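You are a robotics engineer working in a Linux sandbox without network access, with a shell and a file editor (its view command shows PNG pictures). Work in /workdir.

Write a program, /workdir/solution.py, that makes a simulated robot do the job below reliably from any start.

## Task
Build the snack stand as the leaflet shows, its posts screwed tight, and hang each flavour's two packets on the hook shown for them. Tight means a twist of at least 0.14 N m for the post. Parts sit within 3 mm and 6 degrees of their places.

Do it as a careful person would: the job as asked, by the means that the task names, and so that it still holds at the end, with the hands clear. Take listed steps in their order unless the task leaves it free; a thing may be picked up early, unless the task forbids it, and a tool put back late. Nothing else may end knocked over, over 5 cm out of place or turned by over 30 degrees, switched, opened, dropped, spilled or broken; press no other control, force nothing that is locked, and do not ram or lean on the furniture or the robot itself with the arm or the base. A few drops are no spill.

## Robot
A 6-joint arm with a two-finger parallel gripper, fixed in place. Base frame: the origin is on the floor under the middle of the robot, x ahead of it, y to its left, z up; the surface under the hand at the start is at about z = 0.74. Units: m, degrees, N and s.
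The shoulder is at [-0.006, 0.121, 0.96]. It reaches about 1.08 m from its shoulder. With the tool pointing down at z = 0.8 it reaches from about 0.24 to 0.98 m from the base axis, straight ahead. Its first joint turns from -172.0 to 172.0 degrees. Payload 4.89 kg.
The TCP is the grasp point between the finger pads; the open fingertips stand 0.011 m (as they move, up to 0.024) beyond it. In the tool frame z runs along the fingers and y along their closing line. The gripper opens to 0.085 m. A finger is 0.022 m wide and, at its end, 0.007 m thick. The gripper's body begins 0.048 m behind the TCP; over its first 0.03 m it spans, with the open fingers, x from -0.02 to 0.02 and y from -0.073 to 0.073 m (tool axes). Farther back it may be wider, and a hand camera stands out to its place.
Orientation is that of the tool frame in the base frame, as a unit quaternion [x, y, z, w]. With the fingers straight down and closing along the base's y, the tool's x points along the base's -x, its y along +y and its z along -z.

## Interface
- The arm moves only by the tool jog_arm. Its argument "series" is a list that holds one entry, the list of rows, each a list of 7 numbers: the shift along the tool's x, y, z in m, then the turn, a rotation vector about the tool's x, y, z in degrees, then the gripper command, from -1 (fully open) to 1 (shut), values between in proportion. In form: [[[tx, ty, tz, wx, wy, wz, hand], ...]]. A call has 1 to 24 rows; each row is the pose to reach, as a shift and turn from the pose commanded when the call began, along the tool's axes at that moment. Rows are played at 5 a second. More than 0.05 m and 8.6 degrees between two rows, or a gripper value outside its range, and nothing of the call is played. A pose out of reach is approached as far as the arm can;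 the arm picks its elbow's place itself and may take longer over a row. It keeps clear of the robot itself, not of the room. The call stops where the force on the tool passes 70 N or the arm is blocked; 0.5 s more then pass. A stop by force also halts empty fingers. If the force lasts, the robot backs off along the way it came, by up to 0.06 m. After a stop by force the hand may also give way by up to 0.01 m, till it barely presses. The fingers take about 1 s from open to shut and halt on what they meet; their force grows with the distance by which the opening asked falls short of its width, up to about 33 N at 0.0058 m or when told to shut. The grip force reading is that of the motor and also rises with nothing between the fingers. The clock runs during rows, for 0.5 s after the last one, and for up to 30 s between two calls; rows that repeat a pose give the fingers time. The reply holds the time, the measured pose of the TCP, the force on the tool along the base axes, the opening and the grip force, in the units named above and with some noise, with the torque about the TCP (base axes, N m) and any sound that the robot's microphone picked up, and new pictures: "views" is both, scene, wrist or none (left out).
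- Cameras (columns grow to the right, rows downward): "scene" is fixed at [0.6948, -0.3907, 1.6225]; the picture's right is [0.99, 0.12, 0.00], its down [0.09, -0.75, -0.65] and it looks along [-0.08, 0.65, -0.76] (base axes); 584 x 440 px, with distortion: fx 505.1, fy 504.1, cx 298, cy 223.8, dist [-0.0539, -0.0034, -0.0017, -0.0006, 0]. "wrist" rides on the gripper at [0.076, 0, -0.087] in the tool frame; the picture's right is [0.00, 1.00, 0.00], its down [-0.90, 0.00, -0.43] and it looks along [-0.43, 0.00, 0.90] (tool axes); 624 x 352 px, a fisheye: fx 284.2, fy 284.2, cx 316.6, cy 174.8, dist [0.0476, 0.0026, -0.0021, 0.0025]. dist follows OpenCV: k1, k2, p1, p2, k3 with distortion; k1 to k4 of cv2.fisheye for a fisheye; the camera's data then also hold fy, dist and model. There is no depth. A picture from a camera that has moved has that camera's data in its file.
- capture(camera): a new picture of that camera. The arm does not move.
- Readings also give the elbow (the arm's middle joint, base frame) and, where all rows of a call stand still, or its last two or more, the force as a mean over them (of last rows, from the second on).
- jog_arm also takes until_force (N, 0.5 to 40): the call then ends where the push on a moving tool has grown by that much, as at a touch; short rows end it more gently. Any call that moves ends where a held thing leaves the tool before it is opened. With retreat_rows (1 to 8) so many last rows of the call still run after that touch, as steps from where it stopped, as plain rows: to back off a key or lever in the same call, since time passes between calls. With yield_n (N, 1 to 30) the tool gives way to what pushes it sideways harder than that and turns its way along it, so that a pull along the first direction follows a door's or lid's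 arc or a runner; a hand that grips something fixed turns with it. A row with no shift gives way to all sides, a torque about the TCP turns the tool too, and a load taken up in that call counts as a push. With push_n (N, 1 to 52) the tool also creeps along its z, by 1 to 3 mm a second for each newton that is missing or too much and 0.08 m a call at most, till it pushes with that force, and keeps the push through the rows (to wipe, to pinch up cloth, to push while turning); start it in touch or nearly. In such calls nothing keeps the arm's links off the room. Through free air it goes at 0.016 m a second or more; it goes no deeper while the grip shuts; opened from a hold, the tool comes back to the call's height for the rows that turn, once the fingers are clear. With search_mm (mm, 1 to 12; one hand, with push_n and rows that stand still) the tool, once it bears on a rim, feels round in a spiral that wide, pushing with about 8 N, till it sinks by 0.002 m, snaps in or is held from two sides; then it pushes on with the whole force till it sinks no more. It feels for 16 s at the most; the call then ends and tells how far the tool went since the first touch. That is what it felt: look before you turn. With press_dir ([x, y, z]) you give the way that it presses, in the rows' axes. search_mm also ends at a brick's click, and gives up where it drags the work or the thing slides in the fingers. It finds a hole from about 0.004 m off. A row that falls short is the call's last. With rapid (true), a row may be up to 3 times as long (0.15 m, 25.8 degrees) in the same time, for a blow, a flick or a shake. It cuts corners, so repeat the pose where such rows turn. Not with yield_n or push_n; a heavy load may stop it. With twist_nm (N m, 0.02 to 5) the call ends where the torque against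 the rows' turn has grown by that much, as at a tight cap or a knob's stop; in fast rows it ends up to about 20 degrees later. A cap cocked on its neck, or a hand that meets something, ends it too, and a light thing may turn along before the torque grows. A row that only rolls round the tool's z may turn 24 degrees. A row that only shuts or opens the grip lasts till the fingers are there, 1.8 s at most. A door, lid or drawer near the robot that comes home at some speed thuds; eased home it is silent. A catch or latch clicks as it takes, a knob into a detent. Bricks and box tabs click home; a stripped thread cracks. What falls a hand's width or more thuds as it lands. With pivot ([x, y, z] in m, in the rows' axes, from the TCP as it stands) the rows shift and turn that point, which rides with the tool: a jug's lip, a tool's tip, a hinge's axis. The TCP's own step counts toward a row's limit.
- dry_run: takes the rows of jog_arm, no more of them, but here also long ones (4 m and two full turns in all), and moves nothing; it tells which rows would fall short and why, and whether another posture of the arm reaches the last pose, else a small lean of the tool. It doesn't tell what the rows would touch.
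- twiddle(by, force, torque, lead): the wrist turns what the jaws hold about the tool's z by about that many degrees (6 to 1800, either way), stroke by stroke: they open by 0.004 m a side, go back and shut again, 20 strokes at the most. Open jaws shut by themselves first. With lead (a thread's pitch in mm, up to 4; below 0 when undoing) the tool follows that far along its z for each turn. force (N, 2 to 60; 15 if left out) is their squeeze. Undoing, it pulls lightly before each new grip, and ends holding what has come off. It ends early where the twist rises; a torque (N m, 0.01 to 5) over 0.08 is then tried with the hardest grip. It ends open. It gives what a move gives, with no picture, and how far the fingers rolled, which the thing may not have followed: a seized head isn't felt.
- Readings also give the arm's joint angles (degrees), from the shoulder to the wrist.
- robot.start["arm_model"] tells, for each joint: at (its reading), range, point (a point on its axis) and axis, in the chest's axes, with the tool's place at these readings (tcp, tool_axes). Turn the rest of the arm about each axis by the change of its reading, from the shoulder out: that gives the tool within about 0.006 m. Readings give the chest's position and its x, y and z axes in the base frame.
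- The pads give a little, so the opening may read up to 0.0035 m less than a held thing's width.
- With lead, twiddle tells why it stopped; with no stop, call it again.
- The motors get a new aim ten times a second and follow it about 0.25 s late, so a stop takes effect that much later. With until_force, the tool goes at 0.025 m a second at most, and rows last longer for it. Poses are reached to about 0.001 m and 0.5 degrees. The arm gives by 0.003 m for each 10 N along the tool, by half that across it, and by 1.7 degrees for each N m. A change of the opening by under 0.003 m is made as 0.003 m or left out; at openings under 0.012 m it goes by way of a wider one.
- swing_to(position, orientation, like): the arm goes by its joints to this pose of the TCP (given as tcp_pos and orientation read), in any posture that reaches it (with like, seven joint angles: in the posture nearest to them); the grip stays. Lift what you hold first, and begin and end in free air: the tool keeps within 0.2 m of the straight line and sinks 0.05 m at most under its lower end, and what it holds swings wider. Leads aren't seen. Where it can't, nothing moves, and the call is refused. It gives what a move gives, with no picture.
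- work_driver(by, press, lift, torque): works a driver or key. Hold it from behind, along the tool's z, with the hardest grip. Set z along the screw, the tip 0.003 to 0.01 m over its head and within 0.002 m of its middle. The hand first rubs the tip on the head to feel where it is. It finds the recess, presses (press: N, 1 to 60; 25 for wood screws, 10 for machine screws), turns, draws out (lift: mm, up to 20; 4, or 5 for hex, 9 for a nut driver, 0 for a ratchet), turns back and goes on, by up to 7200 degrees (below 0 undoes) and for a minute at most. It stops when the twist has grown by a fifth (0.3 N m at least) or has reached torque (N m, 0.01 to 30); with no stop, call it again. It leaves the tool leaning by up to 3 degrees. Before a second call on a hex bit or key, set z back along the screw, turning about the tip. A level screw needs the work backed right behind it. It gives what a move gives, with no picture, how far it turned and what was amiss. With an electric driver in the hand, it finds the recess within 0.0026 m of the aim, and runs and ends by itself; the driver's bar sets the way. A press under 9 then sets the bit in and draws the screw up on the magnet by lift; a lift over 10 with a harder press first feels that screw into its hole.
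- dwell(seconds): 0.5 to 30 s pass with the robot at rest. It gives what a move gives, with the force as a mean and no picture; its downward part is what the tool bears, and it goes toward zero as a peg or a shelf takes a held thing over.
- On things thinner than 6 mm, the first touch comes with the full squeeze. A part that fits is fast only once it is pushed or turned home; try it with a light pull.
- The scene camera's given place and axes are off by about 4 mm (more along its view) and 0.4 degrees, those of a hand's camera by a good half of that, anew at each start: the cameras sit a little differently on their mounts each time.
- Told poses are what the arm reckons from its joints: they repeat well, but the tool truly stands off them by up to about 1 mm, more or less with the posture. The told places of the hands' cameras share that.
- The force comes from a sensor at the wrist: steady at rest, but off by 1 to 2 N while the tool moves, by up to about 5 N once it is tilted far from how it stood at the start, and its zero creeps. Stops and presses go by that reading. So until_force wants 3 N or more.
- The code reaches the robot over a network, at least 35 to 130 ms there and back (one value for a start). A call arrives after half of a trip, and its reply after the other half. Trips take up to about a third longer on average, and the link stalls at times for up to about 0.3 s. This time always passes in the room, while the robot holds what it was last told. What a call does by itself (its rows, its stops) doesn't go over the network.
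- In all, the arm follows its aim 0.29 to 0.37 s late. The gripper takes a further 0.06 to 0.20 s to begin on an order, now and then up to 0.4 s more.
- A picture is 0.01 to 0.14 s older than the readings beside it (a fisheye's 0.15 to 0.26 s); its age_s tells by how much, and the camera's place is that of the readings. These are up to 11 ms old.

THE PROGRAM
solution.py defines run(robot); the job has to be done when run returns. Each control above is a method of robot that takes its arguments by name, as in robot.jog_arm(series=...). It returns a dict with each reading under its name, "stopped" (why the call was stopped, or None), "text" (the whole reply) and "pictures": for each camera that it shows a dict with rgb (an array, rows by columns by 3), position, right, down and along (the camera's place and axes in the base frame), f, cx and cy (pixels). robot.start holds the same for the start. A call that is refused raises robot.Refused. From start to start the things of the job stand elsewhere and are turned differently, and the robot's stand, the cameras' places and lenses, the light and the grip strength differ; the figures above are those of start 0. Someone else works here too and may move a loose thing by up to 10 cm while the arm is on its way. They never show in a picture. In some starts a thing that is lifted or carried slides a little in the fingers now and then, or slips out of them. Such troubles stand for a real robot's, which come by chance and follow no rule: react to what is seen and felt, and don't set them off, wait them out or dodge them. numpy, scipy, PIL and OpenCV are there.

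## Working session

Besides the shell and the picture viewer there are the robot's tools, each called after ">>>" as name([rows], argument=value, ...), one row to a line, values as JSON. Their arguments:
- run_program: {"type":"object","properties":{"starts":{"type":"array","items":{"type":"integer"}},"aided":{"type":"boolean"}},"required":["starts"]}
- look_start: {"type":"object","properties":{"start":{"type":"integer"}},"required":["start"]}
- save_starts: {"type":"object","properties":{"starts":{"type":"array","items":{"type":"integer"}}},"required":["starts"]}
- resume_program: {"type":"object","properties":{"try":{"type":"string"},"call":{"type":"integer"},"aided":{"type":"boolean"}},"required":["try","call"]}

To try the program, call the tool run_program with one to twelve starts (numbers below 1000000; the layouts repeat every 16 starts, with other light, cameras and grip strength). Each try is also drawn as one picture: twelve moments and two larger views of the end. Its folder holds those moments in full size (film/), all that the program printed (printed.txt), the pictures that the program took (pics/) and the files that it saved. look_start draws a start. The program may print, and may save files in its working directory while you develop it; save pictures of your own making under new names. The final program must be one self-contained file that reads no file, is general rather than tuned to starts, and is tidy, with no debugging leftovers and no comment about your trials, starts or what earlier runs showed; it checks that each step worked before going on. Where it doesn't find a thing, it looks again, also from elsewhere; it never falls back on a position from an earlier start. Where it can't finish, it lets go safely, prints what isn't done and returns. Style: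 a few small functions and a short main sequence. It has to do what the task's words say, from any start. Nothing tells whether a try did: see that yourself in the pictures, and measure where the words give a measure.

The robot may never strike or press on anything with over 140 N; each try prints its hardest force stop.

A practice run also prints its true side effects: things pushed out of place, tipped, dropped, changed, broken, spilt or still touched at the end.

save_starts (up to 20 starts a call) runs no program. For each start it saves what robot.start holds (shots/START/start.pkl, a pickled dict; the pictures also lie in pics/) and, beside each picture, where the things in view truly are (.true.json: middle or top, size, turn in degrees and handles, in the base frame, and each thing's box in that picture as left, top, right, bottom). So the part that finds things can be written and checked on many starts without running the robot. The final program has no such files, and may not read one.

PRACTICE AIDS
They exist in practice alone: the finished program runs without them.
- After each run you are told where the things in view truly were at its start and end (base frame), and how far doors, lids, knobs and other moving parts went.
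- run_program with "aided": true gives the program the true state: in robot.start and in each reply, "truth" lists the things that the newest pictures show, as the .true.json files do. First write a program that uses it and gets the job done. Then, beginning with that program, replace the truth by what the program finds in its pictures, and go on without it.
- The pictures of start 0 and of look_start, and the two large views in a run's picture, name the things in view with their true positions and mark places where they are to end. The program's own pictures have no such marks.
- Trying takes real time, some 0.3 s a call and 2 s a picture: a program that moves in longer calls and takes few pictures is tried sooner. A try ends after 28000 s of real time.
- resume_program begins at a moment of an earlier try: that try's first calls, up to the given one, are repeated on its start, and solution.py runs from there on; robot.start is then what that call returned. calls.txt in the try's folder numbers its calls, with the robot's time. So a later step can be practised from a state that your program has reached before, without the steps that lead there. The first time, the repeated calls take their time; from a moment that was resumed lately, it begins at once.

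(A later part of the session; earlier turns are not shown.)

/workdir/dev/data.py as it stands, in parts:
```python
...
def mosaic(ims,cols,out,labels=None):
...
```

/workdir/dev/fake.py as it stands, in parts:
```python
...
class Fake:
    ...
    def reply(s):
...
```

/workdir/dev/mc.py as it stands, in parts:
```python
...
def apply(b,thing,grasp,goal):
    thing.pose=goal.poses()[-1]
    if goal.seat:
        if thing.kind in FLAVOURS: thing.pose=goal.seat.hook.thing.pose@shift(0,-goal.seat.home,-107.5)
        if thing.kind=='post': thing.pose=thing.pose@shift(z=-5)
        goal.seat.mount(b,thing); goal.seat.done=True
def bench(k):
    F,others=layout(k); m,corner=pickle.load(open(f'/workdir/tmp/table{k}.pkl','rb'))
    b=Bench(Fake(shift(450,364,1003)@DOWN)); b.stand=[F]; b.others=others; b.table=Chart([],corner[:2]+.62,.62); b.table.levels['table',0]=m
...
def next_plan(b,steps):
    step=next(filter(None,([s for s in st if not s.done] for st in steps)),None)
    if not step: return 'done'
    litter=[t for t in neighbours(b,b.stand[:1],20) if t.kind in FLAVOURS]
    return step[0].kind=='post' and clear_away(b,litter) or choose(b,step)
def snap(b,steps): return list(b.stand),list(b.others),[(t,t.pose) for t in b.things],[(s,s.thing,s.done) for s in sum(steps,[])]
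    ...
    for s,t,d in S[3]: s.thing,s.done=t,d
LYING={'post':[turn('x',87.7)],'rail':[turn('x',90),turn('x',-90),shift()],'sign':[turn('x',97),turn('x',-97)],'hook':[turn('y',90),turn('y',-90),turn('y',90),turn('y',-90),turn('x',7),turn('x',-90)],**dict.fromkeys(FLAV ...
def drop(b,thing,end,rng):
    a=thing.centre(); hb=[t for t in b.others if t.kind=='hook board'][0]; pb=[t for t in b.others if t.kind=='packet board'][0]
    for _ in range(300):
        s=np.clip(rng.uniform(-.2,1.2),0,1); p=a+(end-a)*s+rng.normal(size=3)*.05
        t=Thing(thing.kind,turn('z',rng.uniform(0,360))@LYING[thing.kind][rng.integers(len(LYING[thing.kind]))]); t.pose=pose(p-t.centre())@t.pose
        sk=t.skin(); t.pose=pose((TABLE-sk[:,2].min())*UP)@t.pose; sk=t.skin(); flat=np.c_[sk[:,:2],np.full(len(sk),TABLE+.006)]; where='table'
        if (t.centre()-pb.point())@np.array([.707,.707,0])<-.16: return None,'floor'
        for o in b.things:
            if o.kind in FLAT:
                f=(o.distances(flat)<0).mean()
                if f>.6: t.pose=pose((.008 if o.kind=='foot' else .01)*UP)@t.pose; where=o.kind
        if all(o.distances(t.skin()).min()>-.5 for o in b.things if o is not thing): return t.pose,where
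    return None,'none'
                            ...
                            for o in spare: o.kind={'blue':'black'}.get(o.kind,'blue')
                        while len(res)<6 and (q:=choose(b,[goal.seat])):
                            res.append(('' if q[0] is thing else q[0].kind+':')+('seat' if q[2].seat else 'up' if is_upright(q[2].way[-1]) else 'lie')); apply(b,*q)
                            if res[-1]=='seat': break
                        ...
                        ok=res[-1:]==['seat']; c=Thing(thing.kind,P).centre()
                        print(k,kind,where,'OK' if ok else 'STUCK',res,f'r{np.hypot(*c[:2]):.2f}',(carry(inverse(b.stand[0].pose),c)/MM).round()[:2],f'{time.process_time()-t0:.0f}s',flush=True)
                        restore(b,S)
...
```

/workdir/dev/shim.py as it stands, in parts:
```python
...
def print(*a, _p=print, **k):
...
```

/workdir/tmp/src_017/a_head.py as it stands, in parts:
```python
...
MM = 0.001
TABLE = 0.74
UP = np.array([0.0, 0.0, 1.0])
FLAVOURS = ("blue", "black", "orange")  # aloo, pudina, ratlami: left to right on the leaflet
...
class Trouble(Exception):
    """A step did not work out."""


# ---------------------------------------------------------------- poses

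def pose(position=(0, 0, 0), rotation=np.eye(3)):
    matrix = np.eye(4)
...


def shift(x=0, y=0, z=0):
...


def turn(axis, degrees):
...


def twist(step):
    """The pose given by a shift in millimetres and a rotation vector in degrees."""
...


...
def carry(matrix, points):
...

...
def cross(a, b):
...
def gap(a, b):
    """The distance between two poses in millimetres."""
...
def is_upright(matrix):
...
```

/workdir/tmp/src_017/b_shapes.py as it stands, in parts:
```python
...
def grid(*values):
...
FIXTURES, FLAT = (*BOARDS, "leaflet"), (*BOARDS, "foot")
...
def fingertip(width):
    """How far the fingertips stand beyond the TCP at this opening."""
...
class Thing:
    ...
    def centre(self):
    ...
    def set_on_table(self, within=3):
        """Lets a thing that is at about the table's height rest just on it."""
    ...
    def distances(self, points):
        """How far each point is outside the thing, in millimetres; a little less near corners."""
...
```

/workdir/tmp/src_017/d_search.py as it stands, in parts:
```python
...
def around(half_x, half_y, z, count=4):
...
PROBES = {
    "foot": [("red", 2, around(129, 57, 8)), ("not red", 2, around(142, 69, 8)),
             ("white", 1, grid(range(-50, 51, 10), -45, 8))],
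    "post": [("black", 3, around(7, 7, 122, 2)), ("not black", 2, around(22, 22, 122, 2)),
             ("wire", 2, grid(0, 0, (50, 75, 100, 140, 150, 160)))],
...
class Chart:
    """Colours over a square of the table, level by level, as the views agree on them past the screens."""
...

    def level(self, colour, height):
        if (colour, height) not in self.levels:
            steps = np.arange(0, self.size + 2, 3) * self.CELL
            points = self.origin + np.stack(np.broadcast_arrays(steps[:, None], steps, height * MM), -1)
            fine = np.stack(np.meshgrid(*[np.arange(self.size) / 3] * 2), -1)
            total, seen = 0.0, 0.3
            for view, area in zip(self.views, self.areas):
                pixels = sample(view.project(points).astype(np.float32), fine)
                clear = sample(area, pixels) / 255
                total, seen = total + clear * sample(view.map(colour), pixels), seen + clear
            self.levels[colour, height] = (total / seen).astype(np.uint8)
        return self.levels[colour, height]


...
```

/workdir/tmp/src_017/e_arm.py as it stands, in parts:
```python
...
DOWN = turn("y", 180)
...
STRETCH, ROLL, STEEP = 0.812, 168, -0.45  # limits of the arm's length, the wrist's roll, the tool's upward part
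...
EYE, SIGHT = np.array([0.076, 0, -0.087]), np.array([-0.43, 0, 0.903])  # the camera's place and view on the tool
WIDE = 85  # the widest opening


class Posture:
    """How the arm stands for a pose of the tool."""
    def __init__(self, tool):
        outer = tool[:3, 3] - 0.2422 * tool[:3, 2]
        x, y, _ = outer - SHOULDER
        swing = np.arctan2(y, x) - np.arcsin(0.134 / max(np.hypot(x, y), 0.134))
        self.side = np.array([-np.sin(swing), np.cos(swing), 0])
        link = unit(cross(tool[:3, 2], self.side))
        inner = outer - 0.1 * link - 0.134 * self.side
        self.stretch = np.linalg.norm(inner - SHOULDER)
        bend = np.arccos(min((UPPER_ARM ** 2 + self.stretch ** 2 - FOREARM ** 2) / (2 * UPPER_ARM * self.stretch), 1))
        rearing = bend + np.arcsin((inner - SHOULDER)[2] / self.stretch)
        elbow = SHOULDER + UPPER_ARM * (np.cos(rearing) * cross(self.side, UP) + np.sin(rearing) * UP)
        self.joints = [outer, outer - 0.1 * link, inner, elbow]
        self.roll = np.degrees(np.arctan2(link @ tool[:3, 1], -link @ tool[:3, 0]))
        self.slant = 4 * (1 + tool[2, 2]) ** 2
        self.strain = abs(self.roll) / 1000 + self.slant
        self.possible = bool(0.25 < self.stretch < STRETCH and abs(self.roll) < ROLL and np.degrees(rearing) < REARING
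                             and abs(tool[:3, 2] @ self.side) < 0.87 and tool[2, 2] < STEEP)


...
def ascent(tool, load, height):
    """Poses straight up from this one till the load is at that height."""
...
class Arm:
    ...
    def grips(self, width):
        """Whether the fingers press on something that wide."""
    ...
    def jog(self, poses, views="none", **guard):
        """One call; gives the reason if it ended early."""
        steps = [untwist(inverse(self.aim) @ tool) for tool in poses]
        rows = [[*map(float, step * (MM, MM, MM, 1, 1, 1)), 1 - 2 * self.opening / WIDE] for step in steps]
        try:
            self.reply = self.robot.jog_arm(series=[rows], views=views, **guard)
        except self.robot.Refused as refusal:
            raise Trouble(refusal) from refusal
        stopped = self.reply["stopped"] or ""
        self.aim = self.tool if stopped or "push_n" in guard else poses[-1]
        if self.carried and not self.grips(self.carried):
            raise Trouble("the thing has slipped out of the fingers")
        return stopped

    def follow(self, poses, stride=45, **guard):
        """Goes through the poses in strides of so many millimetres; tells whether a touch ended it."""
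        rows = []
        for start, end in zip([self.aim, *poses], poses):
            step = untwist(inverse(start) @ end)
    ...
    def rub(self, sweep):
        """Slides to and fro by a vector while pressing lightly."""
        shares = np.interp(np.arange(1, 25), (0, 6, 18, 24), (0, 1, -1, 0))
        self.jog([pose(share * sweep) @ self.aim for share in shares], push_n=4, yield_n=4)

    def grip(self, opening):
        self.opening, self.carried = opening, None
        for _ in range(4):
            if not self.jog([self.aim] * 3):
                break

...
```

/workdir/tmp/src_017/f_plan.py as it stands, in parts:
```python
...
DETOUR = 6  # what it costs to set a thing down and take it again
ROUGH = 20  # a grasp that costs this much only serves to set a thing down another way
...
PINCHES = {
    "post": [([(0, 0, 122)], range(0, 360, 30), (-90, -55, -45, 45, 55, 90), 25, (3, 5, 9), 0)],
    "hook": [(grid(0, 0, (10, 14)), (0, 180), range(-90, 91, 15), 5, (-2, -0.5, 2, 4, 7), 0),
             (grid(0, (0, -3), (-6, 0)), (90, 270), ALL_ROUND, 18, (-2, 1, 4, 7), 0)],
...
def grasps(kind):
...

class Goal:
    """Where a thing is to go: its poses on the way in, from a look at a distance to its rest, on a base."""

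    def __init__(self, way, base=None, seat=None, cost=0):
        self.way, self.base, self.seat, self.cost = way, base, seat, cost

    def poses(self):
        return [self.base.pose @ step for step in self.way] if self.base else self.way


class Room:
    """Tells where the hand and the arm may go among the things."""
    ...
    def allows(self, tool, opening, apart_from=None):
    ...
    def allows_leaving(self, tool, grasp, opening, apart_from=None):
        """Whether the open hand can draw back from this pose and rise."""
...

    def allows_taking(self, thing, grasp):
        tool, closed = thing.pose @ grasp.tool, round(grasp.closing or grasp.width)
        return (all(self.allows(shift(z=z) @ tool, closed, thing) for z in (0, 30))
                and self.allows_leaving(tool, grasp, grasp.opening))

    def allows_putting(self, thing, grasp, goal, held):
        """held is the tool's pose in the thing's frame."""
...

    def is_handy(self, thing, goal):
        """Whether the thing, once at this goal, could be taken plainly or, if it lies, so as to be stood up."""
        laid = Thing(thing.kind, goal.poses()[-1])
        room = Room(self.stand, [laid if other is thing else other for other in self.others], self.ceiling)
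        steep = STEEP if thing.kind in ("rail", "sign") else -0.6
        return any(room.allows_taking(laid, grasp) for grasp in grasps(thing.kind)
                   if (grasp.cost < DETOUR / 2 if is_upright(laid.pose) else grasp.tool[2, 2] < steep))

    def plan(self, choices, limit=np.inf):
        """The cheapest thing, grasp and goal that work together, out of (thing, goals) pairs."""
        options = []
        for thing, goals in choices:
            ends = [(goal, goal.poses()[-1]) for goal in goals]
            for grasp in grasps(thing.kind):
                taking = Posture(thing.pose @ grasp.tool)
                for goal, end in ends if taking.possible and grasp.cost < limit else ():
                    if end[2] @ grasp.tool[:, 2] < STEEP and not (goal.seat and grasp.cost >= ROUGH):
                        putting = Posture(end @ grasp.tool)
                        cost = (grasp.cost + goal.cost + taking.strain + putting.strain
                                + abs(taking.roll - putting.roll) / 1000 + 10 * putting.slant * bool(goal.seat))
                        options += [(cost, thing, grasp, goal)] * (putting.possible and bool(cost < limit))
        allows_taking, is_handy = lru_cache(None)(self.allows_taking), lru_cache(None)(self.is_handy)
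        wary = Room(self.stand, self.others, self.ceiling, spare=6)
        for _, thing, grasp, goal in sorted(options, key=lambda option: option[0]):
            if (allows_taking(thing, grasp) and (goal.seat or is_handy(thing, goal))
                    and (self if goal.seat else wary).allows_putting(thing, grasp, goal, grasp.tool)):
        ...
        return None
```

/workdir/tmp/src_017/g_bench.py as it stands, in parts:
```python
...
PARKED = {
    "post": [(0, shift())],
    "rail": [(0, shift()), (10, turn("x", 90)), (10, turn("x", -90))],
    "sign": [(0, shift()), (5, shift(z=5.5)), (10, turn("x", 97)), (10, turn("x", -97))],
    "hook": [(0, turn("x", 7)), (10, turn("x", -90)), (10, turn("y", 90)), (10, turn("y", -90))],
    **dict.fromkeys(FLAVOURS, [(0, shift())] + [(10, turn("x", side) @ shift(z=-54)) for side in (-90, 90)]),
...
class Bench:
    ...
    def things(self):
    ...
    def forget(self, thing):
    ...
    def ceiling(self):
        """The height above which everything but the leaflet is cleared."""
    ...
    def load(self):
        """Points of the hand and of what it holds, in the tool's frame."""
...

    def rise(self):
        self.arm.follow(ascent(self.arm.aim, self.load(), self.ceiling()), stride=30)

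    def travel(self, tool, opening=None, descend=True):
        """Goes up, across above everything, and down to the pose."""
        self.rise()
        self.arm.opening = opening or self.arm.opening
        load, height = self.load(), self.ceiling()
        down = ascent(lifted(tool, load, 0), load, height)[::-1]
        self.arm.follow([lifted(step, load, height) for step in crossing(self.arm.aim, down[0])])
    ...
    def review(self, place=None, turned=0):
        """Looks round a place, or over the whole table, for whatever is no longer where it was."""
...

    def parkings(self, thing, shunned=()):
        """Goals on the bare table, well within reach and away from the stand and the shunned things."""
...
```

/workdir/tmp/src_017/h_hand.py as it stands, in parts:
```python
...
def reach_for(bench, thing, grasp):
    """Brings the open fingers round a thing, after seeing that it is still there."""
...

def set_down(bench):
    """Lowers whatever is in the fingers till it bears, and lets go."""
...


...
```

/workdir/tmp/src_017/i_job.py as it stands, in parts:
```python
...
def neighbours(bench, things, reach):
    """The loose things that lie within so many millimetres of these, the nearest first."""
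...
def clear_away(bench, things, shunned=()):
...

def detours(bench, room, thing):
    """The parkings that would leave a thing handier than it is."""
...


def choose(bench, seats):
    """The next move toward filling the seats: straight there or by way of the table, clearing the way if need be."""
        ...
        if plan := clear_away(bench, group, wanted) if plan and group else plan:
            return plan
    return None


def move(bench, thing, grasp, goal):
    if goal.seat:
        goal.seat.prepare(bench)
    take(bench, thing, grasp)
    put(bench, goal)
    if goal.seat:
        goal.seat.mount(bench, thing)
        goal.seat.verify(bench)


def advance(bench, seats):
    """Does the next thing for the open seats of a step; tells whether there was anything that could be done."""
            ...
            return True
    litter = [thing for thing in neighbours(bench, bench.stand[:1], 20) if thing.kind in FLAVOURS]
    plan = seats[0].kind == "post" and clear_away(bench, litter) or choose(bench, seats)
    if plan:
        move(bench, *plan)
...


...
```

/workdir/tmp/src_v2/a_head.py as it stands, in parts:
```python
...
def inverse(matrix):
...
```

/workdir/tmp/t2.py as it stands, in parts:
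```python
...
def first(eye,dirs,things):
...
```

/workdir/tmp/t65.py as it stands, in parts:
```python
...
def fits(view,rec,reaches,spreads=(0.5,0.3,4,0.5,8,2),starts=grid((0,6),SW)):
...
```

View /workdir/tmp/m.png

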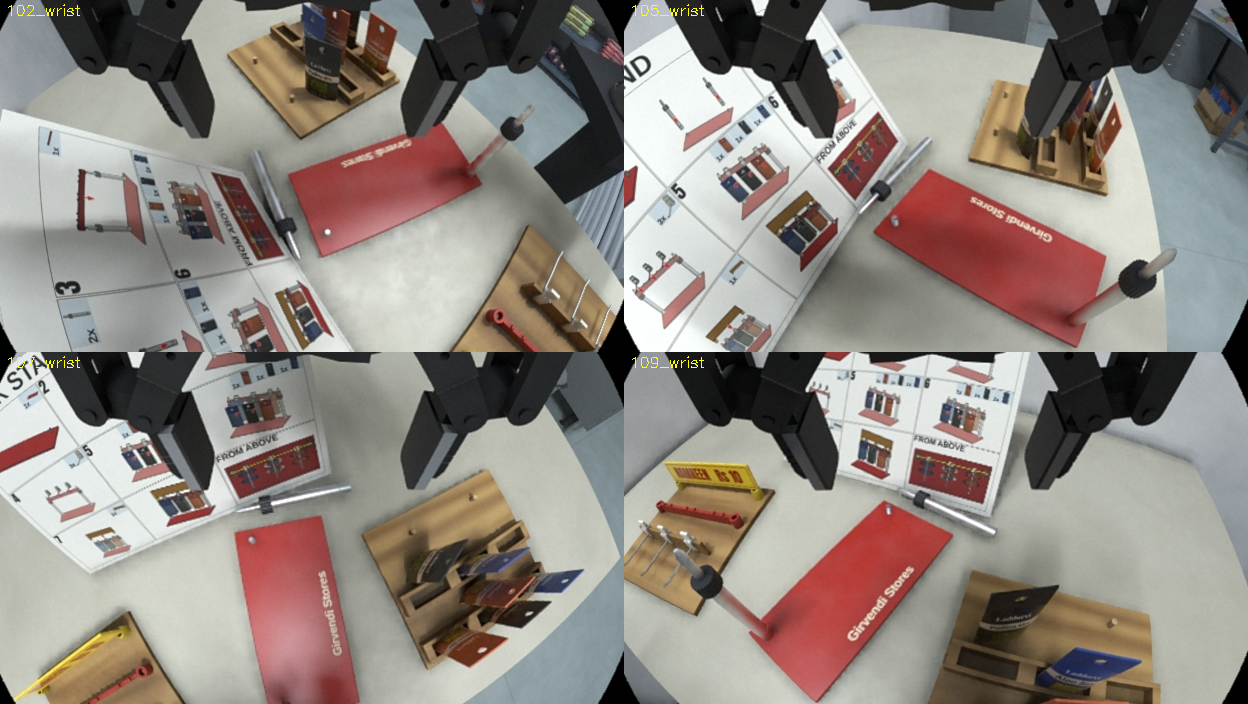

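```bash
cd /workdir && python3 - <<'E'
import re
def sub(f,a,b):
    s=open('src/'+f).read(); assert s.count(a)==1,(f,a,s.count(a)); open('src/'+f,'w').write(s.replace(a,b))
sub('d_search.py','''    "foot": [("red", 2, around(129, 57, 8)), ("not red", 2, around(142, 69, 8)),
             ("white", 1, grid(range(-50, 51, 10), -45, 8))],
''','''    "foot": [("red", 1, around(129, 57, 8)), ("not red", 1, around(142, 69, 8))],
''')
sub('d_search.py','''    def level(self, colour, height):''','''    def cells(self, points):
        return np.clip(((points - self.origin)[..., :2] / self.CELL).astype(np.int32), 0, self.size - 1)

    def level(self, colour, height):''')
sub('e_arm.py','abs(tool[:3, 2] @ self.side) < 0.87','abs(tool[:3, 2] @ self.side) < 0.8')
sub('e_arm.py','''        stopped = self.reply["stopped"] or ""
        self.aim = self.tool if stopped or "push_n" in guard else poses[-1]
        if self.carried and not self.grips(self.carried):
            raise Trouble("the thing has slipped out of the fingers")
        return stopped
''','''        stopped = self.reply["stopped"] or ""
        free = not stopped and "push_n" not in guard
        short = free and gap(self.tool, poses[-1]) > 12
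        self.aim = poses[-1] if free and not short and "out of reach" not in self.reply["text"] else self.tool
        if self.carried and not self.grips(self.carried):
            raise Trouble("the thing has slipped out of the fingers")
        if short:
            raise OutOfReach("the arm fell short")
        return stopped
''')
sub('a_head.py','''    """A step did not work out."""
''','''    """A step did not work out."""


class OutOfReach(Trouble):
    """The arm did not get where it was told."""
''')
sub('e_arm.py','''    def grip(self, opening):''','''    def wipe(self, vector):
        """Comes down on what is under the fingers and slides by a vector while pressing on it lightly."""
        press = max(PRESS + self.reply["contact_force"][2], 1)  # the sensor's zero moves as the tool leans
        self.follow([shift(z=-10) @ self.aim], stride=2.5, until_force=3)
        calls = int(np.linalg.norm(vector) / 0.06) + 1
        for _ in range(calls):
            self.jog([pose(share * vector / calls) @ self.aim for share in np.linspace(0, 1, 24)],
                     push_n=press, yield_n=10, press_dir=(-self.aim[2, :3]).tolist())

    def grip(self, opening):''')
sub('e_arm.py','''WIDE = 85  # the widest opening
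''','''WIDE = 85  # the widest opening
PRESS = 4  # newtons, for rubbing and wiping
''')
sub('e_arm.py','push_n=4, yield_n=4)','push_n=PRESS, yield_n=PRESS)')
sub('g_bench.py','''    def rise(self):
        self.arm.follow(ascent(self.arm.aim, self.load(), self.ceiling()), stride=30)
''','''    def rise(self):
        """Goes up above everything; where the arm gets in its own way, with the hand set steeper."""
        arm = self.arm
        try:
            arm.follow(ascent(arm.aim, self.load(), self.ceiling()), stride=30)
        except OutOfReach:
            steeper = arm.aim @ twist([0, 0, 0, *(20 * cross(arm.aim[2, :3], UP))])
            arm.follow(ascent(steeper, self.load(), self.ceiling()), stride=30)
''')
s=open('src/g_bench.py').read(); i=s.index('    def parkings(self')
s=s[:i]+'''    def bare_table(self, thing, shunned=()):
        """For each cell of the table's chart, how far the top is bare round it but for this thing."""
        bare = (cv2.blur(self.table.level("table", 0), (5, 5)) > 130).astype(np.uint8)
        for other in self.things:
            if other is not thing:
                cells = cv2.convexHull(self.table.cells(other.skin())[:, ::-1].copy())
                cv2.fillConvexPoly(bare, cells, 0)
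                cv2.polylines(bare, [cells], True, 0, 40 if other in shunned else 16 if other.kind == "foot" else 1)
        return cv2.distanceTransform(bare, cv2.DIST_L2, 5) * Chart.CELL

    def parkings(self, thing, shunned=()):
        """Goals on the bare table, well within reach and away from the stand and the shunned things."""
        gaps, goals = self.bare_table(thing, shunned), []
        spots = self.table.origin + np.argwhere(gaps[::4, ::4, None] > 0.012) * 4 * Chart.CELL
        spots = spots[abs(np.linalg.norm(spots[:, :2], axis=1) - 0.68) < 0.22]
        for (cost, rest), yaw in itertools.product(PARKED[thing.kind], range(0, 360, 30)):
            turned = turn("z", yaw) @ shift(z=-(Thing(thing.kind, pose()).skin() @ rest[2, :3]).min() / MM) @ rest
            room = gaps[tuple(self.table.cells(spots[:, None] + Thing(thing.kind, turned).skin()[::7]).T)].min(0)
            costs = np.linalg.norm(spots - self.stand[0].point(), axis=1) + 30 * np.maximum(0.05 - room, 0)
            free = room > 0.012
            while free.any():
                best = np.argmin(np.where(free, costs, np.inf))
                way = [pose(spots[best] + z * MM * UP) @ turned for z in (50, 8, 0)]
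                goals.append(Goal(way, cost=DETOUR + cost + costs[best]))
                free &= np.linalg.norm(spots - spots[best], axis=1) > 0.12
        return goals

    def slides(self, thing):
        """Goals that a thing may be dragged to without leaving the table, those in the open first."""
        gaps, goals = self.bare_table(thing), []
        for length, yaw in grid((45, 75, 120, 180), range(0, 360, 20)):
            step = turn("z", yaw)[:3, 0] * length * MM
            room = gaps[tuple(self.table.cells(np.r_[[thing.centre()], thing.skin()] + step).T)]
            under = np.r_[(thing.centre() + step)[:2], TABLE + 6 * MM][None]
            if room[0] > 0.02 or any(flat.distances(under) < 0 for flat in self.things if flat.kind in FLAT):
                way = [pose(step * way / length) @ thing.pose for way in range(15, length + 1, 15)]
                goals.append(Goal(way, cost=length / 100 + 60 * np.maximum(0.05 - room, 0).mean()))
        return sorted(goals, key=lambda goal: goal.cost)
'''
open('src/g_bench.py','w').write(s)
sub('f_plan.py','''    "post": [([(0, 0, 122)], range(0, 360, 30), (-90, -55, -45, 45, 55, 90), 25, (3, 5, 9), 0)],
''','''    "post": [([(0, 0, 122)], range(0, 360, 30), (-90, -55, -45, 45, 55, 90), 25, (3, 5, 9), 0),
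             (grid(0, 0, (20, 55, 90)), (0, 180), (-130, -110, -90, -70, -50, 50, 70, 90, 110, 130), 16, (0, 4), 0)],
''')
sub('f_plan.py','''class Goal:''','''# Where each thing may be pressed on to drag it.
PRESSED = {"post": grid(0, 0, (30, 75, 122)), "hook": grid(0, 0, (-10, 0)), "rail": grid(range(-100, 101, 50), 0, 10),
           "sign": grid(range(-100, 101, 50), 0, (30, 63)), **dict.fromkeys(FLAVOURS, grid((-16, 0, 16), 0, (12, 38, 62)))}


class Press:
    """The shut fingertips just over a point of a thing, to drag it out from where no grasp fits."""

    width = closing = opening = release = 0
    back = shift(z=-130)

    def __init__(self, thing, point, yaw, lean):
        tool = turn("z", yaw) @ turn("y", lean) @ DOWN
        corner = carry(tool, np.array([-11 * np.sign(lean), 0, fingertip(0)]) * MM)
        self.tool = inverse(thing.pose) @ pose(point + 4 * MM * UP - corner) @ tool
        self.cost = abs(lean) / 20 + 40 * np.linalg.norm((point - thing.centre())[:2])


def presses(thing):
    skin, found = thing.skin(), []
    for point in (thing.point(*point) for point in PRESSED[thing.kind]):
        point[2] = skin[np.linalg.norm((skin - point)[:, :2], axis=1) < 11 * MM, 2].max()
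        found += [Press(thing, point, *turns) for turns in grid(range(0, 360, 30), (0, 20, -20, 35, -32, 50))]
    return sorted(found, key=lambda press: press.cost)


class Goal:''')
sub('f_plan.py','''    def allows_taking(self, thing, grasp):''','''    def covers(self, thing):
        """Whether the rail, or what hangs on it, is above the thing."""
        skin = thing.skin()[::3]
        roofs = [roof[roof[:, 2] > skin[:, 2].max() + 0.02][::3] for other, roof in zip(self.stand, self.skins)
                 if other.kind != "post"]
        return any((np.linalg.norm(roof[:, None, :2] - skin[:, :2], axis=2) < 6 * MM).any() for roof in roofs)

    def allows_taking(self, thing, grasp):''')
sub('f_plan.py','''    def is_handy(self, thing, goal):
        """Whether the thing, once at this goal, could be taken plainly or, if it lies, so as to be stood up."""
        laid = Thing(thing.kind, goal.poses()[-1])
        room = Room(self.stand, [laid if other is thing else other for other in self.others], self.ceiling)
        steep = STEEP if thing.kind in ("rail", "sign") else -0.6
        return any(room.allows_taking(laid, grasp) for grasp in grasps(thing.kind)
                   if (grasp.cost < DETOUR / 2 if is_upright(laid.pose) else grasp.tool[2, 2] < steep))
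''','''    def would_allow(self, thing, place, choice):
        """Whether the thing could be taken with one of these grasps if it were at that place."""
        laid = Thing(thing.kind, place)
        room = Room(self.stand, [laid if other is thing else other for other in self.others], self.ceiling)
        return not room.covers(laid) and any(room.allows_taking(laid, grasp) for grasp in choice)

    def is_handy(self, thing, goal):
        """Whether the thing, once at this goal, could be taken plainly or, if it lies, so as to be stood up."""
        place, steep = goal.poses()[-1], STEEP if thing.kind in ("rail", "sign") else -0.6
        return self.would_allow(thing, place, (grasp for grasp in grasps(thing.kind) if (
            grasp.cost < DETOUR / 2 if is_upright(place) else grasp.tool[2, 2] < steep)))

    def allows_sliding(self, thing, goal):
        """Whether the thing's way is clear and it can be taken at the end of it."""
        swept = np.concatenate([Thing(thing.kind, shift(z=5) @ step).skin()[::3] for step in goal.way])
        return (all(other.distances(swept).min() > 2 for other in self.things if other is not thing)
                and self.would_allow(thing, goal.way[-1], grasps(thing.kind)))

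    def plan_drag(self, thing, goals):
        """The thing, a press and the first of the goals that work together."""
        goals = list(itertools.islice((goal for goal in goals if self.allows_sliding(thing, goal)), 8))
        starts = (press for press in presses(thing) if self.allows_leaving(thing.pose @ press.tool, press, 0))
        starts = list(itertools.islice(starts, 30 * bool(goals)))
        for goal, press in sorted(itertools.product(goals, starts), key=lambda pair: pair[0].cost + pair[1].cost):
            if (self.allows_leaving(goal.way[-1] @ press.tool, press, 0, thing)
                    and all(self.allows(step @ press.tool, 0, thing) for step in goal.way)):
                return thing, press, goal
        return None
''')
sub('f_plan.py','''        for thing, goals in choices:
            ends''','''        for thing, goals in (choice for choice in choices if not self.covers(choice[0])):
            ends''')
sub('h_hand.py','''def set_down(bench):''','''def drag(bench, thing, press, goal):
    """Slides a thing toward a goal under the fingertips, then looks where it got to."""
    step = goal.way[-1][:3, 3] - thing.point()
    reach_for(bench, thing, press)
    bench.arm.wipe(step)
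    thing.pose = pose(step) @ thing.pose
    bench.arm.follow([shift(z=5) @ bench.arm.aim @ press.back], stride=10)
    bench.forget(thing)
    bench.review(thing.centre())


def set_down(bench):''')
sub('i_job.py','''def detours(bench''','''def drag_out(bench, things):
    return next(filter(None, (bench.room().plan_drag(thing, bench.slides(thing)) for thing in things)), None)


def detours(bench''')
sub('i_job.py','''            return plan
    return None


def move(bench, thing, grasp, goal):
    if goal.seat:''','''            return plan
    return drag_out(bench, wanted)


def next_move(bench, seats):
    """Packets and fallen things come off the foot first: they only get harder to reach."""
    litter = [thing for thing in neighbours(bench, bench.stand[:1], 20)
              if thing.kind in FLAVOURS or bench.stand[0].distances(thing.skin()).min() < 3]
    return clear_away(bench, litter) or drag_out(bench, litter) or choose(bench, seats)


def move(bench, thing, grasp, goal):
    if isinstance(grasp, Press):
        return drag(bench, thing, grasp, goal)
    if goal.seat:''')
sub('i_job.py','''    litter = [thing for thing in neighbours(bench, bench.stand[:1], 20) if thing.kind in FLAVOURS]
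    plan = seats[0].kind == "post" and clear_away(bench, litter) or choose(bench, seats)
''','''    plan = next_move(bench, seats)
''')
s=open('dev/mc.py').read()
s=s.replace('''    thing.pose=goal.poses()[-1]
''','''    thing.pose=goal.poses()[-1]
    if isinstance(grasp,Press):
        under=np.r_[thing.centre()[:2],TABLE+.006][None]; on=[f for f in b.things if f.kind in FLAT and f.distances(under)<0]
        thing.set_on_table(30)
        sk=thing.skin(); fl=np.c_[sk[:,:2],np.full(len(sk),TABLE+.006)]
        if any((f.distances(fl)<0).any() for f in b.things if f.kind in FLAT): thing.pose=shift(z=10 if on else 6)@thing.pose
''',1)
s=s.replace('''    litter=[t for t in neighbours(b,b.stand[:1],20) if t.kind in FLAVOURS]
    return step[0].kind=='post' and clear_away(b,litter) or choose(b,step)''','    return next_move(b,step)')
s=s.replace("(q:=choose(b,[goal.seat]))","(q:=next_move(b,[goal.seat]))").replace("('seat' if q[2].seat else","('seat' if q[2].seat else 'drag' if isinstance(q[1],Press) else").replace("print(k,kind,where,","print(k,kind,where.replace(' ','_'),")
open('dev/mc.py','w').write(s)
E
export OMP_NUM_THREADS=1 OPENBLAS_NUM_THREADS=1; rm tmp/stuck/*; (timeout 560 python3 dev/mc.py 0 2 1 > tmp/mc0.txt 2>&1 & timeout 560 python3 dev/mc.py 1 2 1 > tmp/mc1.txt 2>&1; wait); wc -l tmp/mc?.txt; cat tmp/mc?.txt | awk '{n[$2]++; if($4=="STUCK")s[$2]++} END{for(k in n)print k,s[k]+0,n[k]}'; grep -h "STUCK\|rror" tmp/mc?.txt; grep -hc drag tmp/mc?.txt
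```

```text
  118 tmp/mc0.txt
   93 tmp/mc1.txt
  211 total
hook 3 42
rail 8 29
post 6 30
sign 2 26
packet 4 84
0 hook foot STUCK [] r0.74 [-70.  23.] 4s
2 post packet_board STUCK ['drag', 'drag', 'drag', 'drag', 'drag', 'drag'] r0.80 [235.  33.] 31s
4 post foot STUCK ['drag'] r0.84 [67. -5.] 5s
4 rail hook_board STUCK ['lie', 'drag', 'drag', 'drag', 'drag', 'drag'] r0.76 [126. 245.] 8s
4 rail hook_board STUCK ['lie', 'drag', 'drag', 'drag', 'drag', 'drag'] r0.76 [ 93. 183.] 9s
6 post table STUCK ['drag', 'drag', 'drag', 'drag', 'drag', 'drag'] r0.90 [ 152. -318.] 29s
8 hook foot STUCK [] r0.77 [-54.   0.] 7s
10 rail table STUCK [] r0.81 [-19.   8.] 1s
10 rail table STUCK [] r0.85 [75. 10.] 0s
14 rail table STUCK [] r0.79 [ 0. 19.] 1s
14 rail hook_board STUCK ['sign:up', 'lie', 'drag', 'lie', 'drag', 'lie'] r0.80 [-141.  257.] 5s
14 packet foot STUCK [] r0.85 [ 89. -44.] 12s
3 rail hook_board STUCK ['hook:up', 'lie', 'drag', 'lie', 'drag', 'lie'] r0.72 [ 189. -175.] 7s
3 packet foot STUCK [] r0.79 [4. 2.] 14s
3 sign foot STUCK ['drag'] r0.81 [-7. -9.] 6s
9 post packet_board STUCK ['drag', 'drag', 'drag', 'drag', 'drag', 'drag'] r0.82 [-191.  -79.] 27s
9 hook foot STUCK [] r0.66 [-63.  55.] 3s
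9 packet foot STUCK [] r0.70 [57.  1.] 8s
11 post table STUCK ['drag', 'drag', 'drag', 'drag', 'drag', 'drag'] r0.98 [-139.  180.] 18s
11 post packet_board STUCK ['drag', 'drag', 'drag', 'drag', 'drag', 'drag'] r0.87 [-19. 189.] 21s
11 rail foot STUCK ['lie', 'drag', 'drag', 'lie', 'drag', 'drag'] r0.76 [ 30. -34.] 6s
11 packet foot STUCK [] r0.84 [-46.  32.] 13s
11 sign hook_board STUCK ['drag', 'lie', 'drag', 'drag', 'drag', 'drag'] r0.82 [  -9. -408.] 10s
39
34
```

```bash
cd /workdir && export OMP_NUM_THREADS=1 OPENBLAS_NUM_THREADS=1 && sed -i "s/LYING={'post':\[turn('x',87.7)\]/LYING={'post':[turn('y',-87.7)]/; s/if f>.6: t.pose/if f>.3: t.pose/" dev/mc.py && cat > tmp/t72.py <<'E'
# why stuck; draws the states
import sys; A=sys.argv[1:]; sys.argv=['x']; sys.path.insert(0,'/workdir/dev')
from mc import *
ims=[]; labels=[]
COL={'foot':(0,0,160),'post':(200,200,200),'rail':(0,0,255),'hook':(255,255,255),'sign':(0,255,255),'blue':(255,80,0),'black':(0,120,0),'orange':(0,140,255),'leaflet':(150,150,150)}
for f in sorted(glob.glob('tmp/stuck/*.pkl'),key=lambda f:f.split('_')[1]):
    if A and not any(a in f for a in A): continue
    k,stand,others,i,name=pickle.load(open(f,'rb')); b,steps=bench(k)
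    b.stand=[Thing(*p) for p in stand]; b.others=[Thing(*p) for p in others]; t=b.others[i]; room=b.room()
    G=[q for q in grasps(t.kind) if room.allows_taking(t,q)]
    P=[p for p in presses(t) if room.allows_leaving(t.pose@p.tool,p,0)]; S=b.slides(t); S1=[s for s in S if room.allows_sliding(t,s)]
    print(f[10:-4],'grasps',len(G),'covered',room.covers(t),'presses',len(P),'slides',len(S),len(S1),'parkings',[(c,sum(round(q.cost-DETOUR)//5*5==c for q in b.parkings(t))) for c in (0,5,10)],flush=True)
    im=cv2.cvtColor(b.table.level('table',0)//4,cv2.COLOR_GRAY2BGR)
    for o in sorted(b.things,key=lambda o:(o is t,o.centre()[2])):
        for p in o.parts:
            h=cv2.convexHull(b.table.cells(carry(o.pose,p.corners))[:,::-1].copy()); cv2.fillConvexPoly(im,h,(255,0,255) if o is t else COL.get(o.kind,(40,80,120)))
    c=tuple(((-b.table.origin[1::-1])/Chart.CELL).astype(int).tolist())
    for r in (.46,.9): cv2.circle(im,c,int(r/Chart.CELL),(0,160,0),1)
    ims.append(im[::-1,::-1][50:370,50:370].copy()); labels.append(f[10:-4])
mosaic(ims,5,'tmp/o.png',labels)
E
python3 tmp/t72.py hook packet rail sign
```

```text
8_hook_63 grasps 0 covered True presses 2 slides 44 8 parkings [(0, 170), (5, 0), (10, 486)]
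0_hook_4 grasps 0 covered True presses 2 slides 44 10 parkings [(0, 138), (5, 0), (10, 429)]
9_hook_64 grasps 0 covered True presses 6 slides 47 21 parkings [(0, 156), (5, 0), (10, 491)]
9_packet_70 grasps 0 covered True presses 2 slides 47 5 parkings [(0, 175), (5, 0), (10, 187)]
11_packet_82 grasps 29 covered True presses 26 slides 44 5 parkings [(0, 139), (5, 0), (10, 112)]
3_packet_22 grasps 5 covered True presses 7 slides 53 10 parkings [(0, 144), (5, 0), (10, 93)]
14_packet_110 grasps 0 covered True presses 6 slides 38 5 parkings [(0, 134), (5, 0), (10, 117)]
14_rail_104 grasps 0 covered False presses 124 slides 50 0 parkings [(0, 30), (5, 0), (10, 48)]
4_rail_32 grasps 2 covered False presses 146 slides 52 0 parkings [(0, 23), (5, 0), (10, 30)]
14_rail_103 grasps 0 covered False presses 204 slides 48 0 parkings [(0, 30), (5, 0), (10, 48)]
4_rail_31 grasps 2 covered False presses 197 slides 56 8 parkings [(0, 23), (5, 0), (10, 30)]
3_rail_17 grasps 0 covered False presses 222 slides 65 21 parkings [(0, 35), (5, 0), (10, 59)]
11_rail_77 grasps 2 covered False presses 183 slides 43 26 parkings [(0, 25), (5, 0), (10, 36)]
10_rail_75 grasps 0 covered False presses 170 slides 45 0 parkings [(0, 32), (5, 0), (10, 56)]
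10_rail_76 grasps 0 covered False presses 127 slides 44 0 parkings [(0, 32), (5, 0), (10, 56)]
3_sign_29 grasps 0 covered True presses 7 slides 48 1 parkings [(0, 33), (5, 33), (10, 15)]
11_sign_88 grasps 0 covered False presses 340 slides 55 28 parkings [(0, 25), (5, 25), (10, 17)]
```

View /workdir/tmp/o.png

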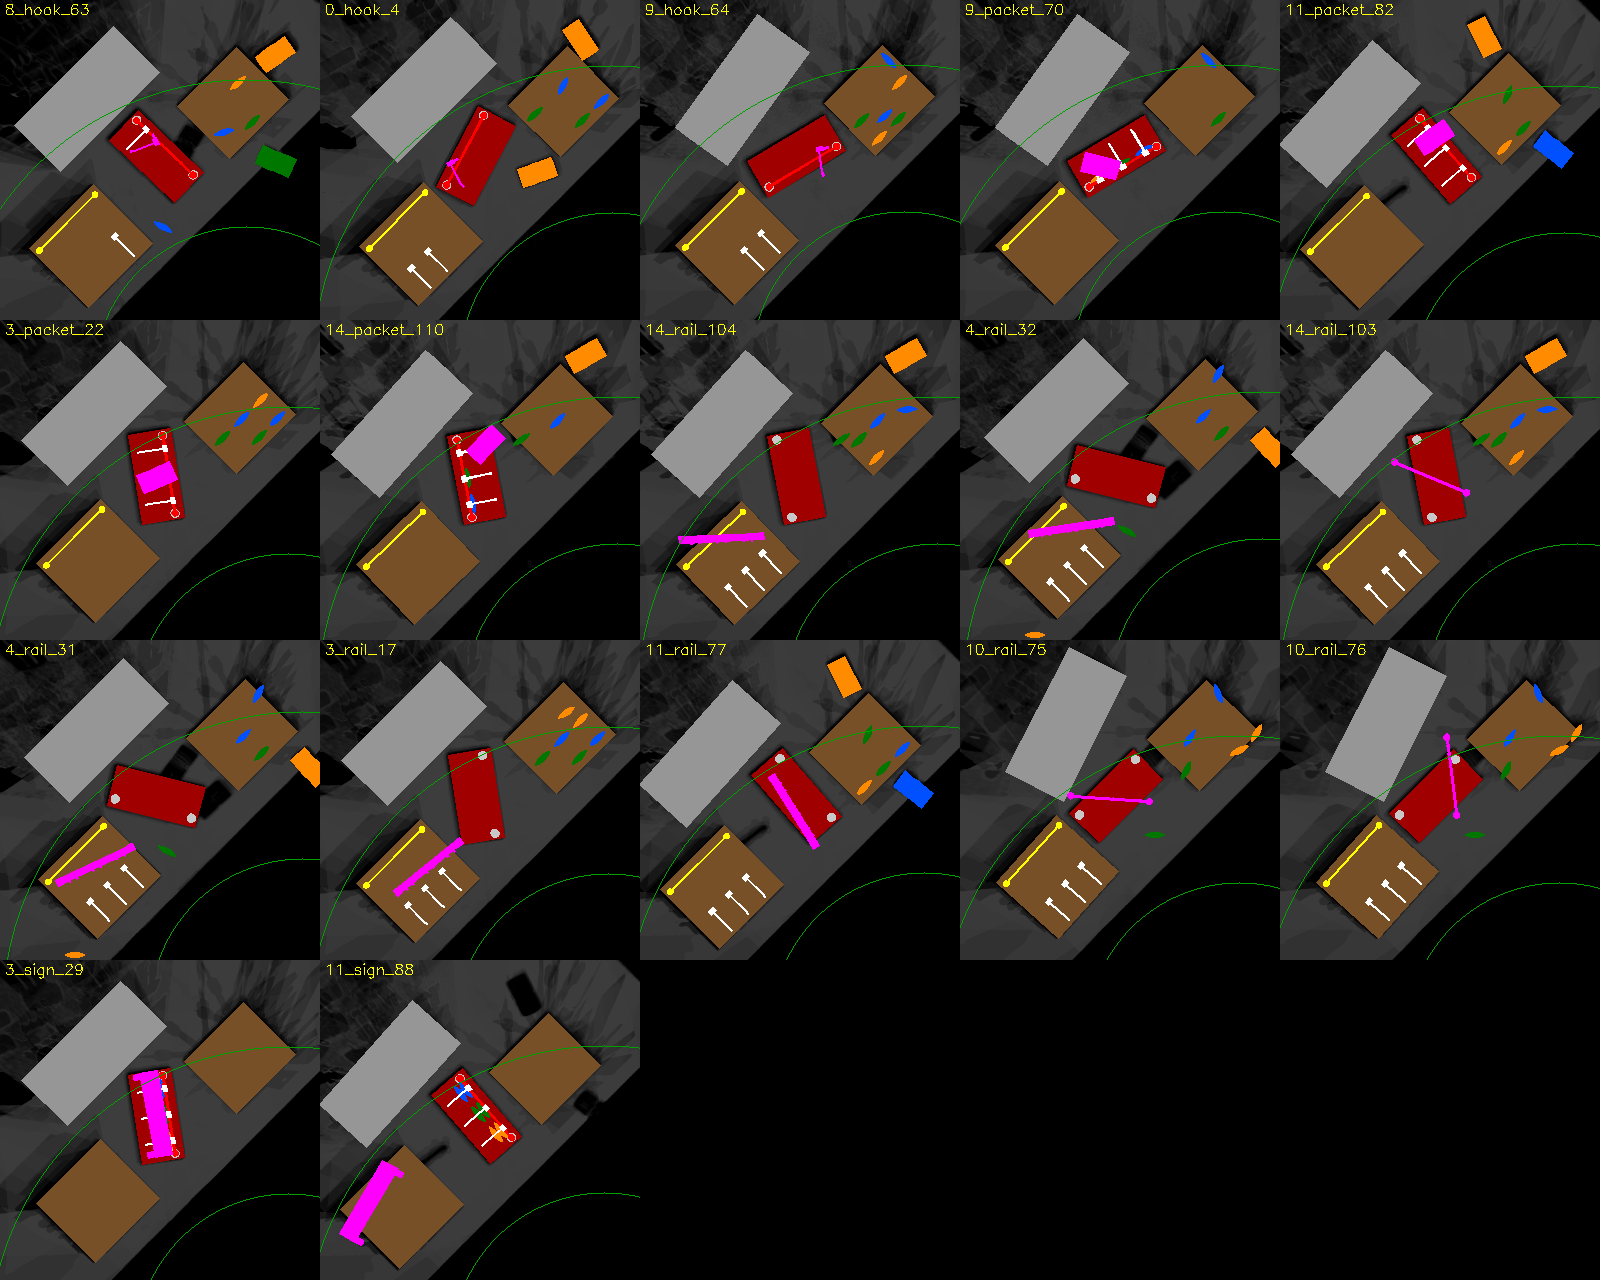

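```bash
cd /workdir && python3 - <<'E'
def sub(f,a,b):
    s=open('src/'+f).read(); assert s.count(a)==1,(f,a,s.count(a)); open('src/'+f,'w').write(s.replace(a,b))
s=open('src/f_plan.py').read(); i=s.index('    def allows_sliding'); j=s.index('    def plan(self')
s=s[:i]+'''    def allows_sliding(self, thing, goal):
        swept = np.concatenate([Thing(thing.kind, shift(z=5) @ step).skin()[::3] for step in goal.way])
        return all(other.distances(swept).min() > 2 for other in self.things if other is not thing)

    def plan_drag(self, thing, goals):
        """The thing, a press and a goal that work together; best a goal where it can be taken."""
        starts = (press for press in presses(thing) if self.allows_leaving(thing.pose @ press.tool, press, 0))
        starts, fair = list(itertools.islice(starts, 25)), None
        for goal in (goal for goal in goals if self.allows_sliding(thing, goal)):
            fitting = (press for press in starts if self.allows_leaving(goal.way[-1] @ press.tool, press, 0, thing)
                       and all(self.allows(step @ press.tool, 0, thing) for step in goal.way))
            if press := next(fitting, None):
                fair = fair or (thing, press, goal)
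                if self.would_allow(thing, goal.way[-1], grasps(thing.kind)):
                    return thing, press, goal
        return fair

'''+s[j:]
i=s.index('PRESSED = '); j=s.index('class Press')
s=s[:i]+'''PRESSED = {"post": grid(0, 0, (30, 75, 122)), "hook": grid(0, 0, (-10, 0)) + grid(0, (-35, -65), -11),
           "rail": grid(range(-100, 101, 50), 0, 10), "sign": grid(range(-100, 101, 50), 0, (28, 66)),
           **dict.fromkeys(FLAVOURS, grid((-18, 0, 18), 0, (8, 38, 66)))}


'''+s[j:]
open('src/f_plan.py','w').write(s)
sub('f_plan.py','grid(range(0, 360, 30), (0, 20, -20, 35, -32, 50))','grid(range(0, 360, 20), (0, 20, -32, 35, 45, 53))')
sub('g_bench.py','''    "post": [(0, shift())],''','''    "post": [(0, shift()), (10, turn("y", -87.7))],''')
E
cat > tmp/t73.py <<'E'
# where can a lying rail / sign / post be stood up?
import sys; A=sys.argv[1:]; sys.argv=['x']; sys.path.insert(0,'/workdir/dev')
from mc import *
kind=A[0]
for k in range(int(A[1]),int(A[2])):
    b,steps=bench(k)
    while True:
        plan=next_plan(b,steps)
        if plan[0].kind==kind: break
        apply(b,*plan)
    t=plan[0]; room=b.room(); wary=Room(room.stand,room.others,room.ceiling,spare=6)
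    G=[q for q in grasps(kind) if q.cost>=ROUGH and q.tool[2,2]<STEEP]
    P=[p for p in b.parkings(t) if is_upright(p.way[-1])]
    res=[]
    for q in G:
        poss=[p for p in P if Posture(p.way[-1]@q.tool).possible]; ok=[p for p in poss if wary.allows_putting(t,q,p,q.tool)]
        res.append((len(poss),len(ok),sum(room.is_handy(t,p) for p in ok)))
    print(k,len(P),res,flush=True)
E
export OMP_NUM_THREADS=1 OPENBLAS_NUM_THREADS=1; (python3 tmp/t73.py rail 0 16 > tmp/f0.txt 2>&1 & python3 tmp/t73.py sign 0 16 > tmp/f1.txt 2>&1; wait); cat tmp/f0.txt tmp/f1.txt | cut -c1-200
```

```text
0 37 [(13, 2, 2), (15, 2, 2)]
1 43 [(17, 0, 0), (17, 0, 0)]
2 49 [(19, 1, 1), (19, 1, 1)]
3 35 [(12, 1, 1), (12, 0, 0)]
4 23 [(7, 0, 0), (8, 0, 0)]
5 51 [(20, 1, 1), (21, 2, 2)]
6 67 [(22, 1, 1), (21, 2, 2)]
7 61 [(22, 2, 2), (23, 2, 2)]
8 45 [(17, 1, 1), (20, 1, 1)]
9 47 [(18, 2, 2), (18, 1, 1)]
10 32 [(13, 1, 1), (12, 0, 0)]
11 25 [(6, 0, 0), (6, 0, 0)]
12 42 [(11, 2, 2), (10, 1, 1)]
13 69 [(20, 1, 1), (21, 1, 1)]
14 30 [(8, 1, 1), (10, 1, 1)]
15 38 [(15, 1, 1), (15, 1, 1)]
0 78 [(24, 1, 1), (24, 1, 1), (32, 1, 1), (32, 1, 1), (30, 1, 1), (30, 1, 1), (28, 1, 1), (28, 1, 1)]
1 90 [(36, 2, 2), (36, 2, 2), (36, 3, 3), (36, 3, 3), (36, 4, 4), (36, 4, 4), (38, 2, 2), (38, 2, 2)]
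2 94 [(30, 2, 2), (32, 2, 2), (34, 2, 2), (34, 2, 2), (32, 2, 2), (32, 2, 2), (30, 2, 2), (32, 2, 2)]
3 66 [(22, 0, 0), (22, 0, 0), (26, 1, 1), (26, 1, 1), (25, 1, 1), (25, 1, 1), (22, 0, 0), (22, 0, 0)]
4 52 [(20, 0, 0), (20, 0, 0), (22, 1, 1), (22, 1, 1), (22, 1, 1), (22, 1, 1), (20, 0, 0), (20, 0, 0)]
5 108 [(40, 2, 2), (40, 2, 2), (46, 1, 1), (46, 1, 1), (44, 1, 1), (44, 1, 1), (44, 1, 1), (44, 1, 1)]
6 146 [(50, 1, 1), (50, 1, 1), (50, 3, 3), (50, 3, 3), (50, 1, 1), (50, 1, 1), (54, 2, 2), (54, 2, 2)]
7 124 [(44, 3, 3), (44, 3, 3), (40, 1, 1), (40, 1, 1), (46, 1, 1), (46, 1, 1), (44, 2, 2), (44, 2, 2)]
8 94 [(36, 2, 2), (36, 2, 2), (40, 3, 3), (40, 3, 3), (38, 3, 3), (38, 3, 3), (38, 1, 1), (38, 1, 1)]
9 102 [(42, 2, 2), (42, 2, 2), (36, 1, 1), (36, 1, 1), (37, 1, 1), (37, 1, 1), (40, 2, 2), (40, 2, 2)]
10 68 [(26, 0, 0), (26, 0, 0), (28, 1, 1), (28, 1, 1), (25, 1, 1), (26, 1, 1), (28, 0, 0), (30, 0, 0)]
11 50 [(14, 0, 0), (14, 0, 0), (22, 1, 1), (22, 1, 1), (22, 0, 0), (22, 0, 0), (14, 0, 0), (14, 0, 0)]
12 98 [(30, 2, 2), (30, 2, 2), (34, 3, 3), (34, 3, 3), (30, 2, 2), (30, 2, 2), (32, 2, 2), (32, 2, 2)]
13 142 [(44, 2, 2), (44, 2, 2), (50, 2, 2), (50, 2, 2), (46, 2, 2), (46, 2, 2), (50, 2, 2), (50, 2, 2)]
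14 64 [(24, 0, 0), (24, 0, 0), (29, 0, 0), (30, 0, 0), (29, 0, 0), (30, 0, 0), (24, 0, 0), (24, 0, 0)]
15 84 [(34, 2, 2), (34, 2, 2), (32, 1, 1), (32, 1, 1), (28, 1, 1), (28, 1, 1), (36, 2, 2), (36, 2, 2)]
```

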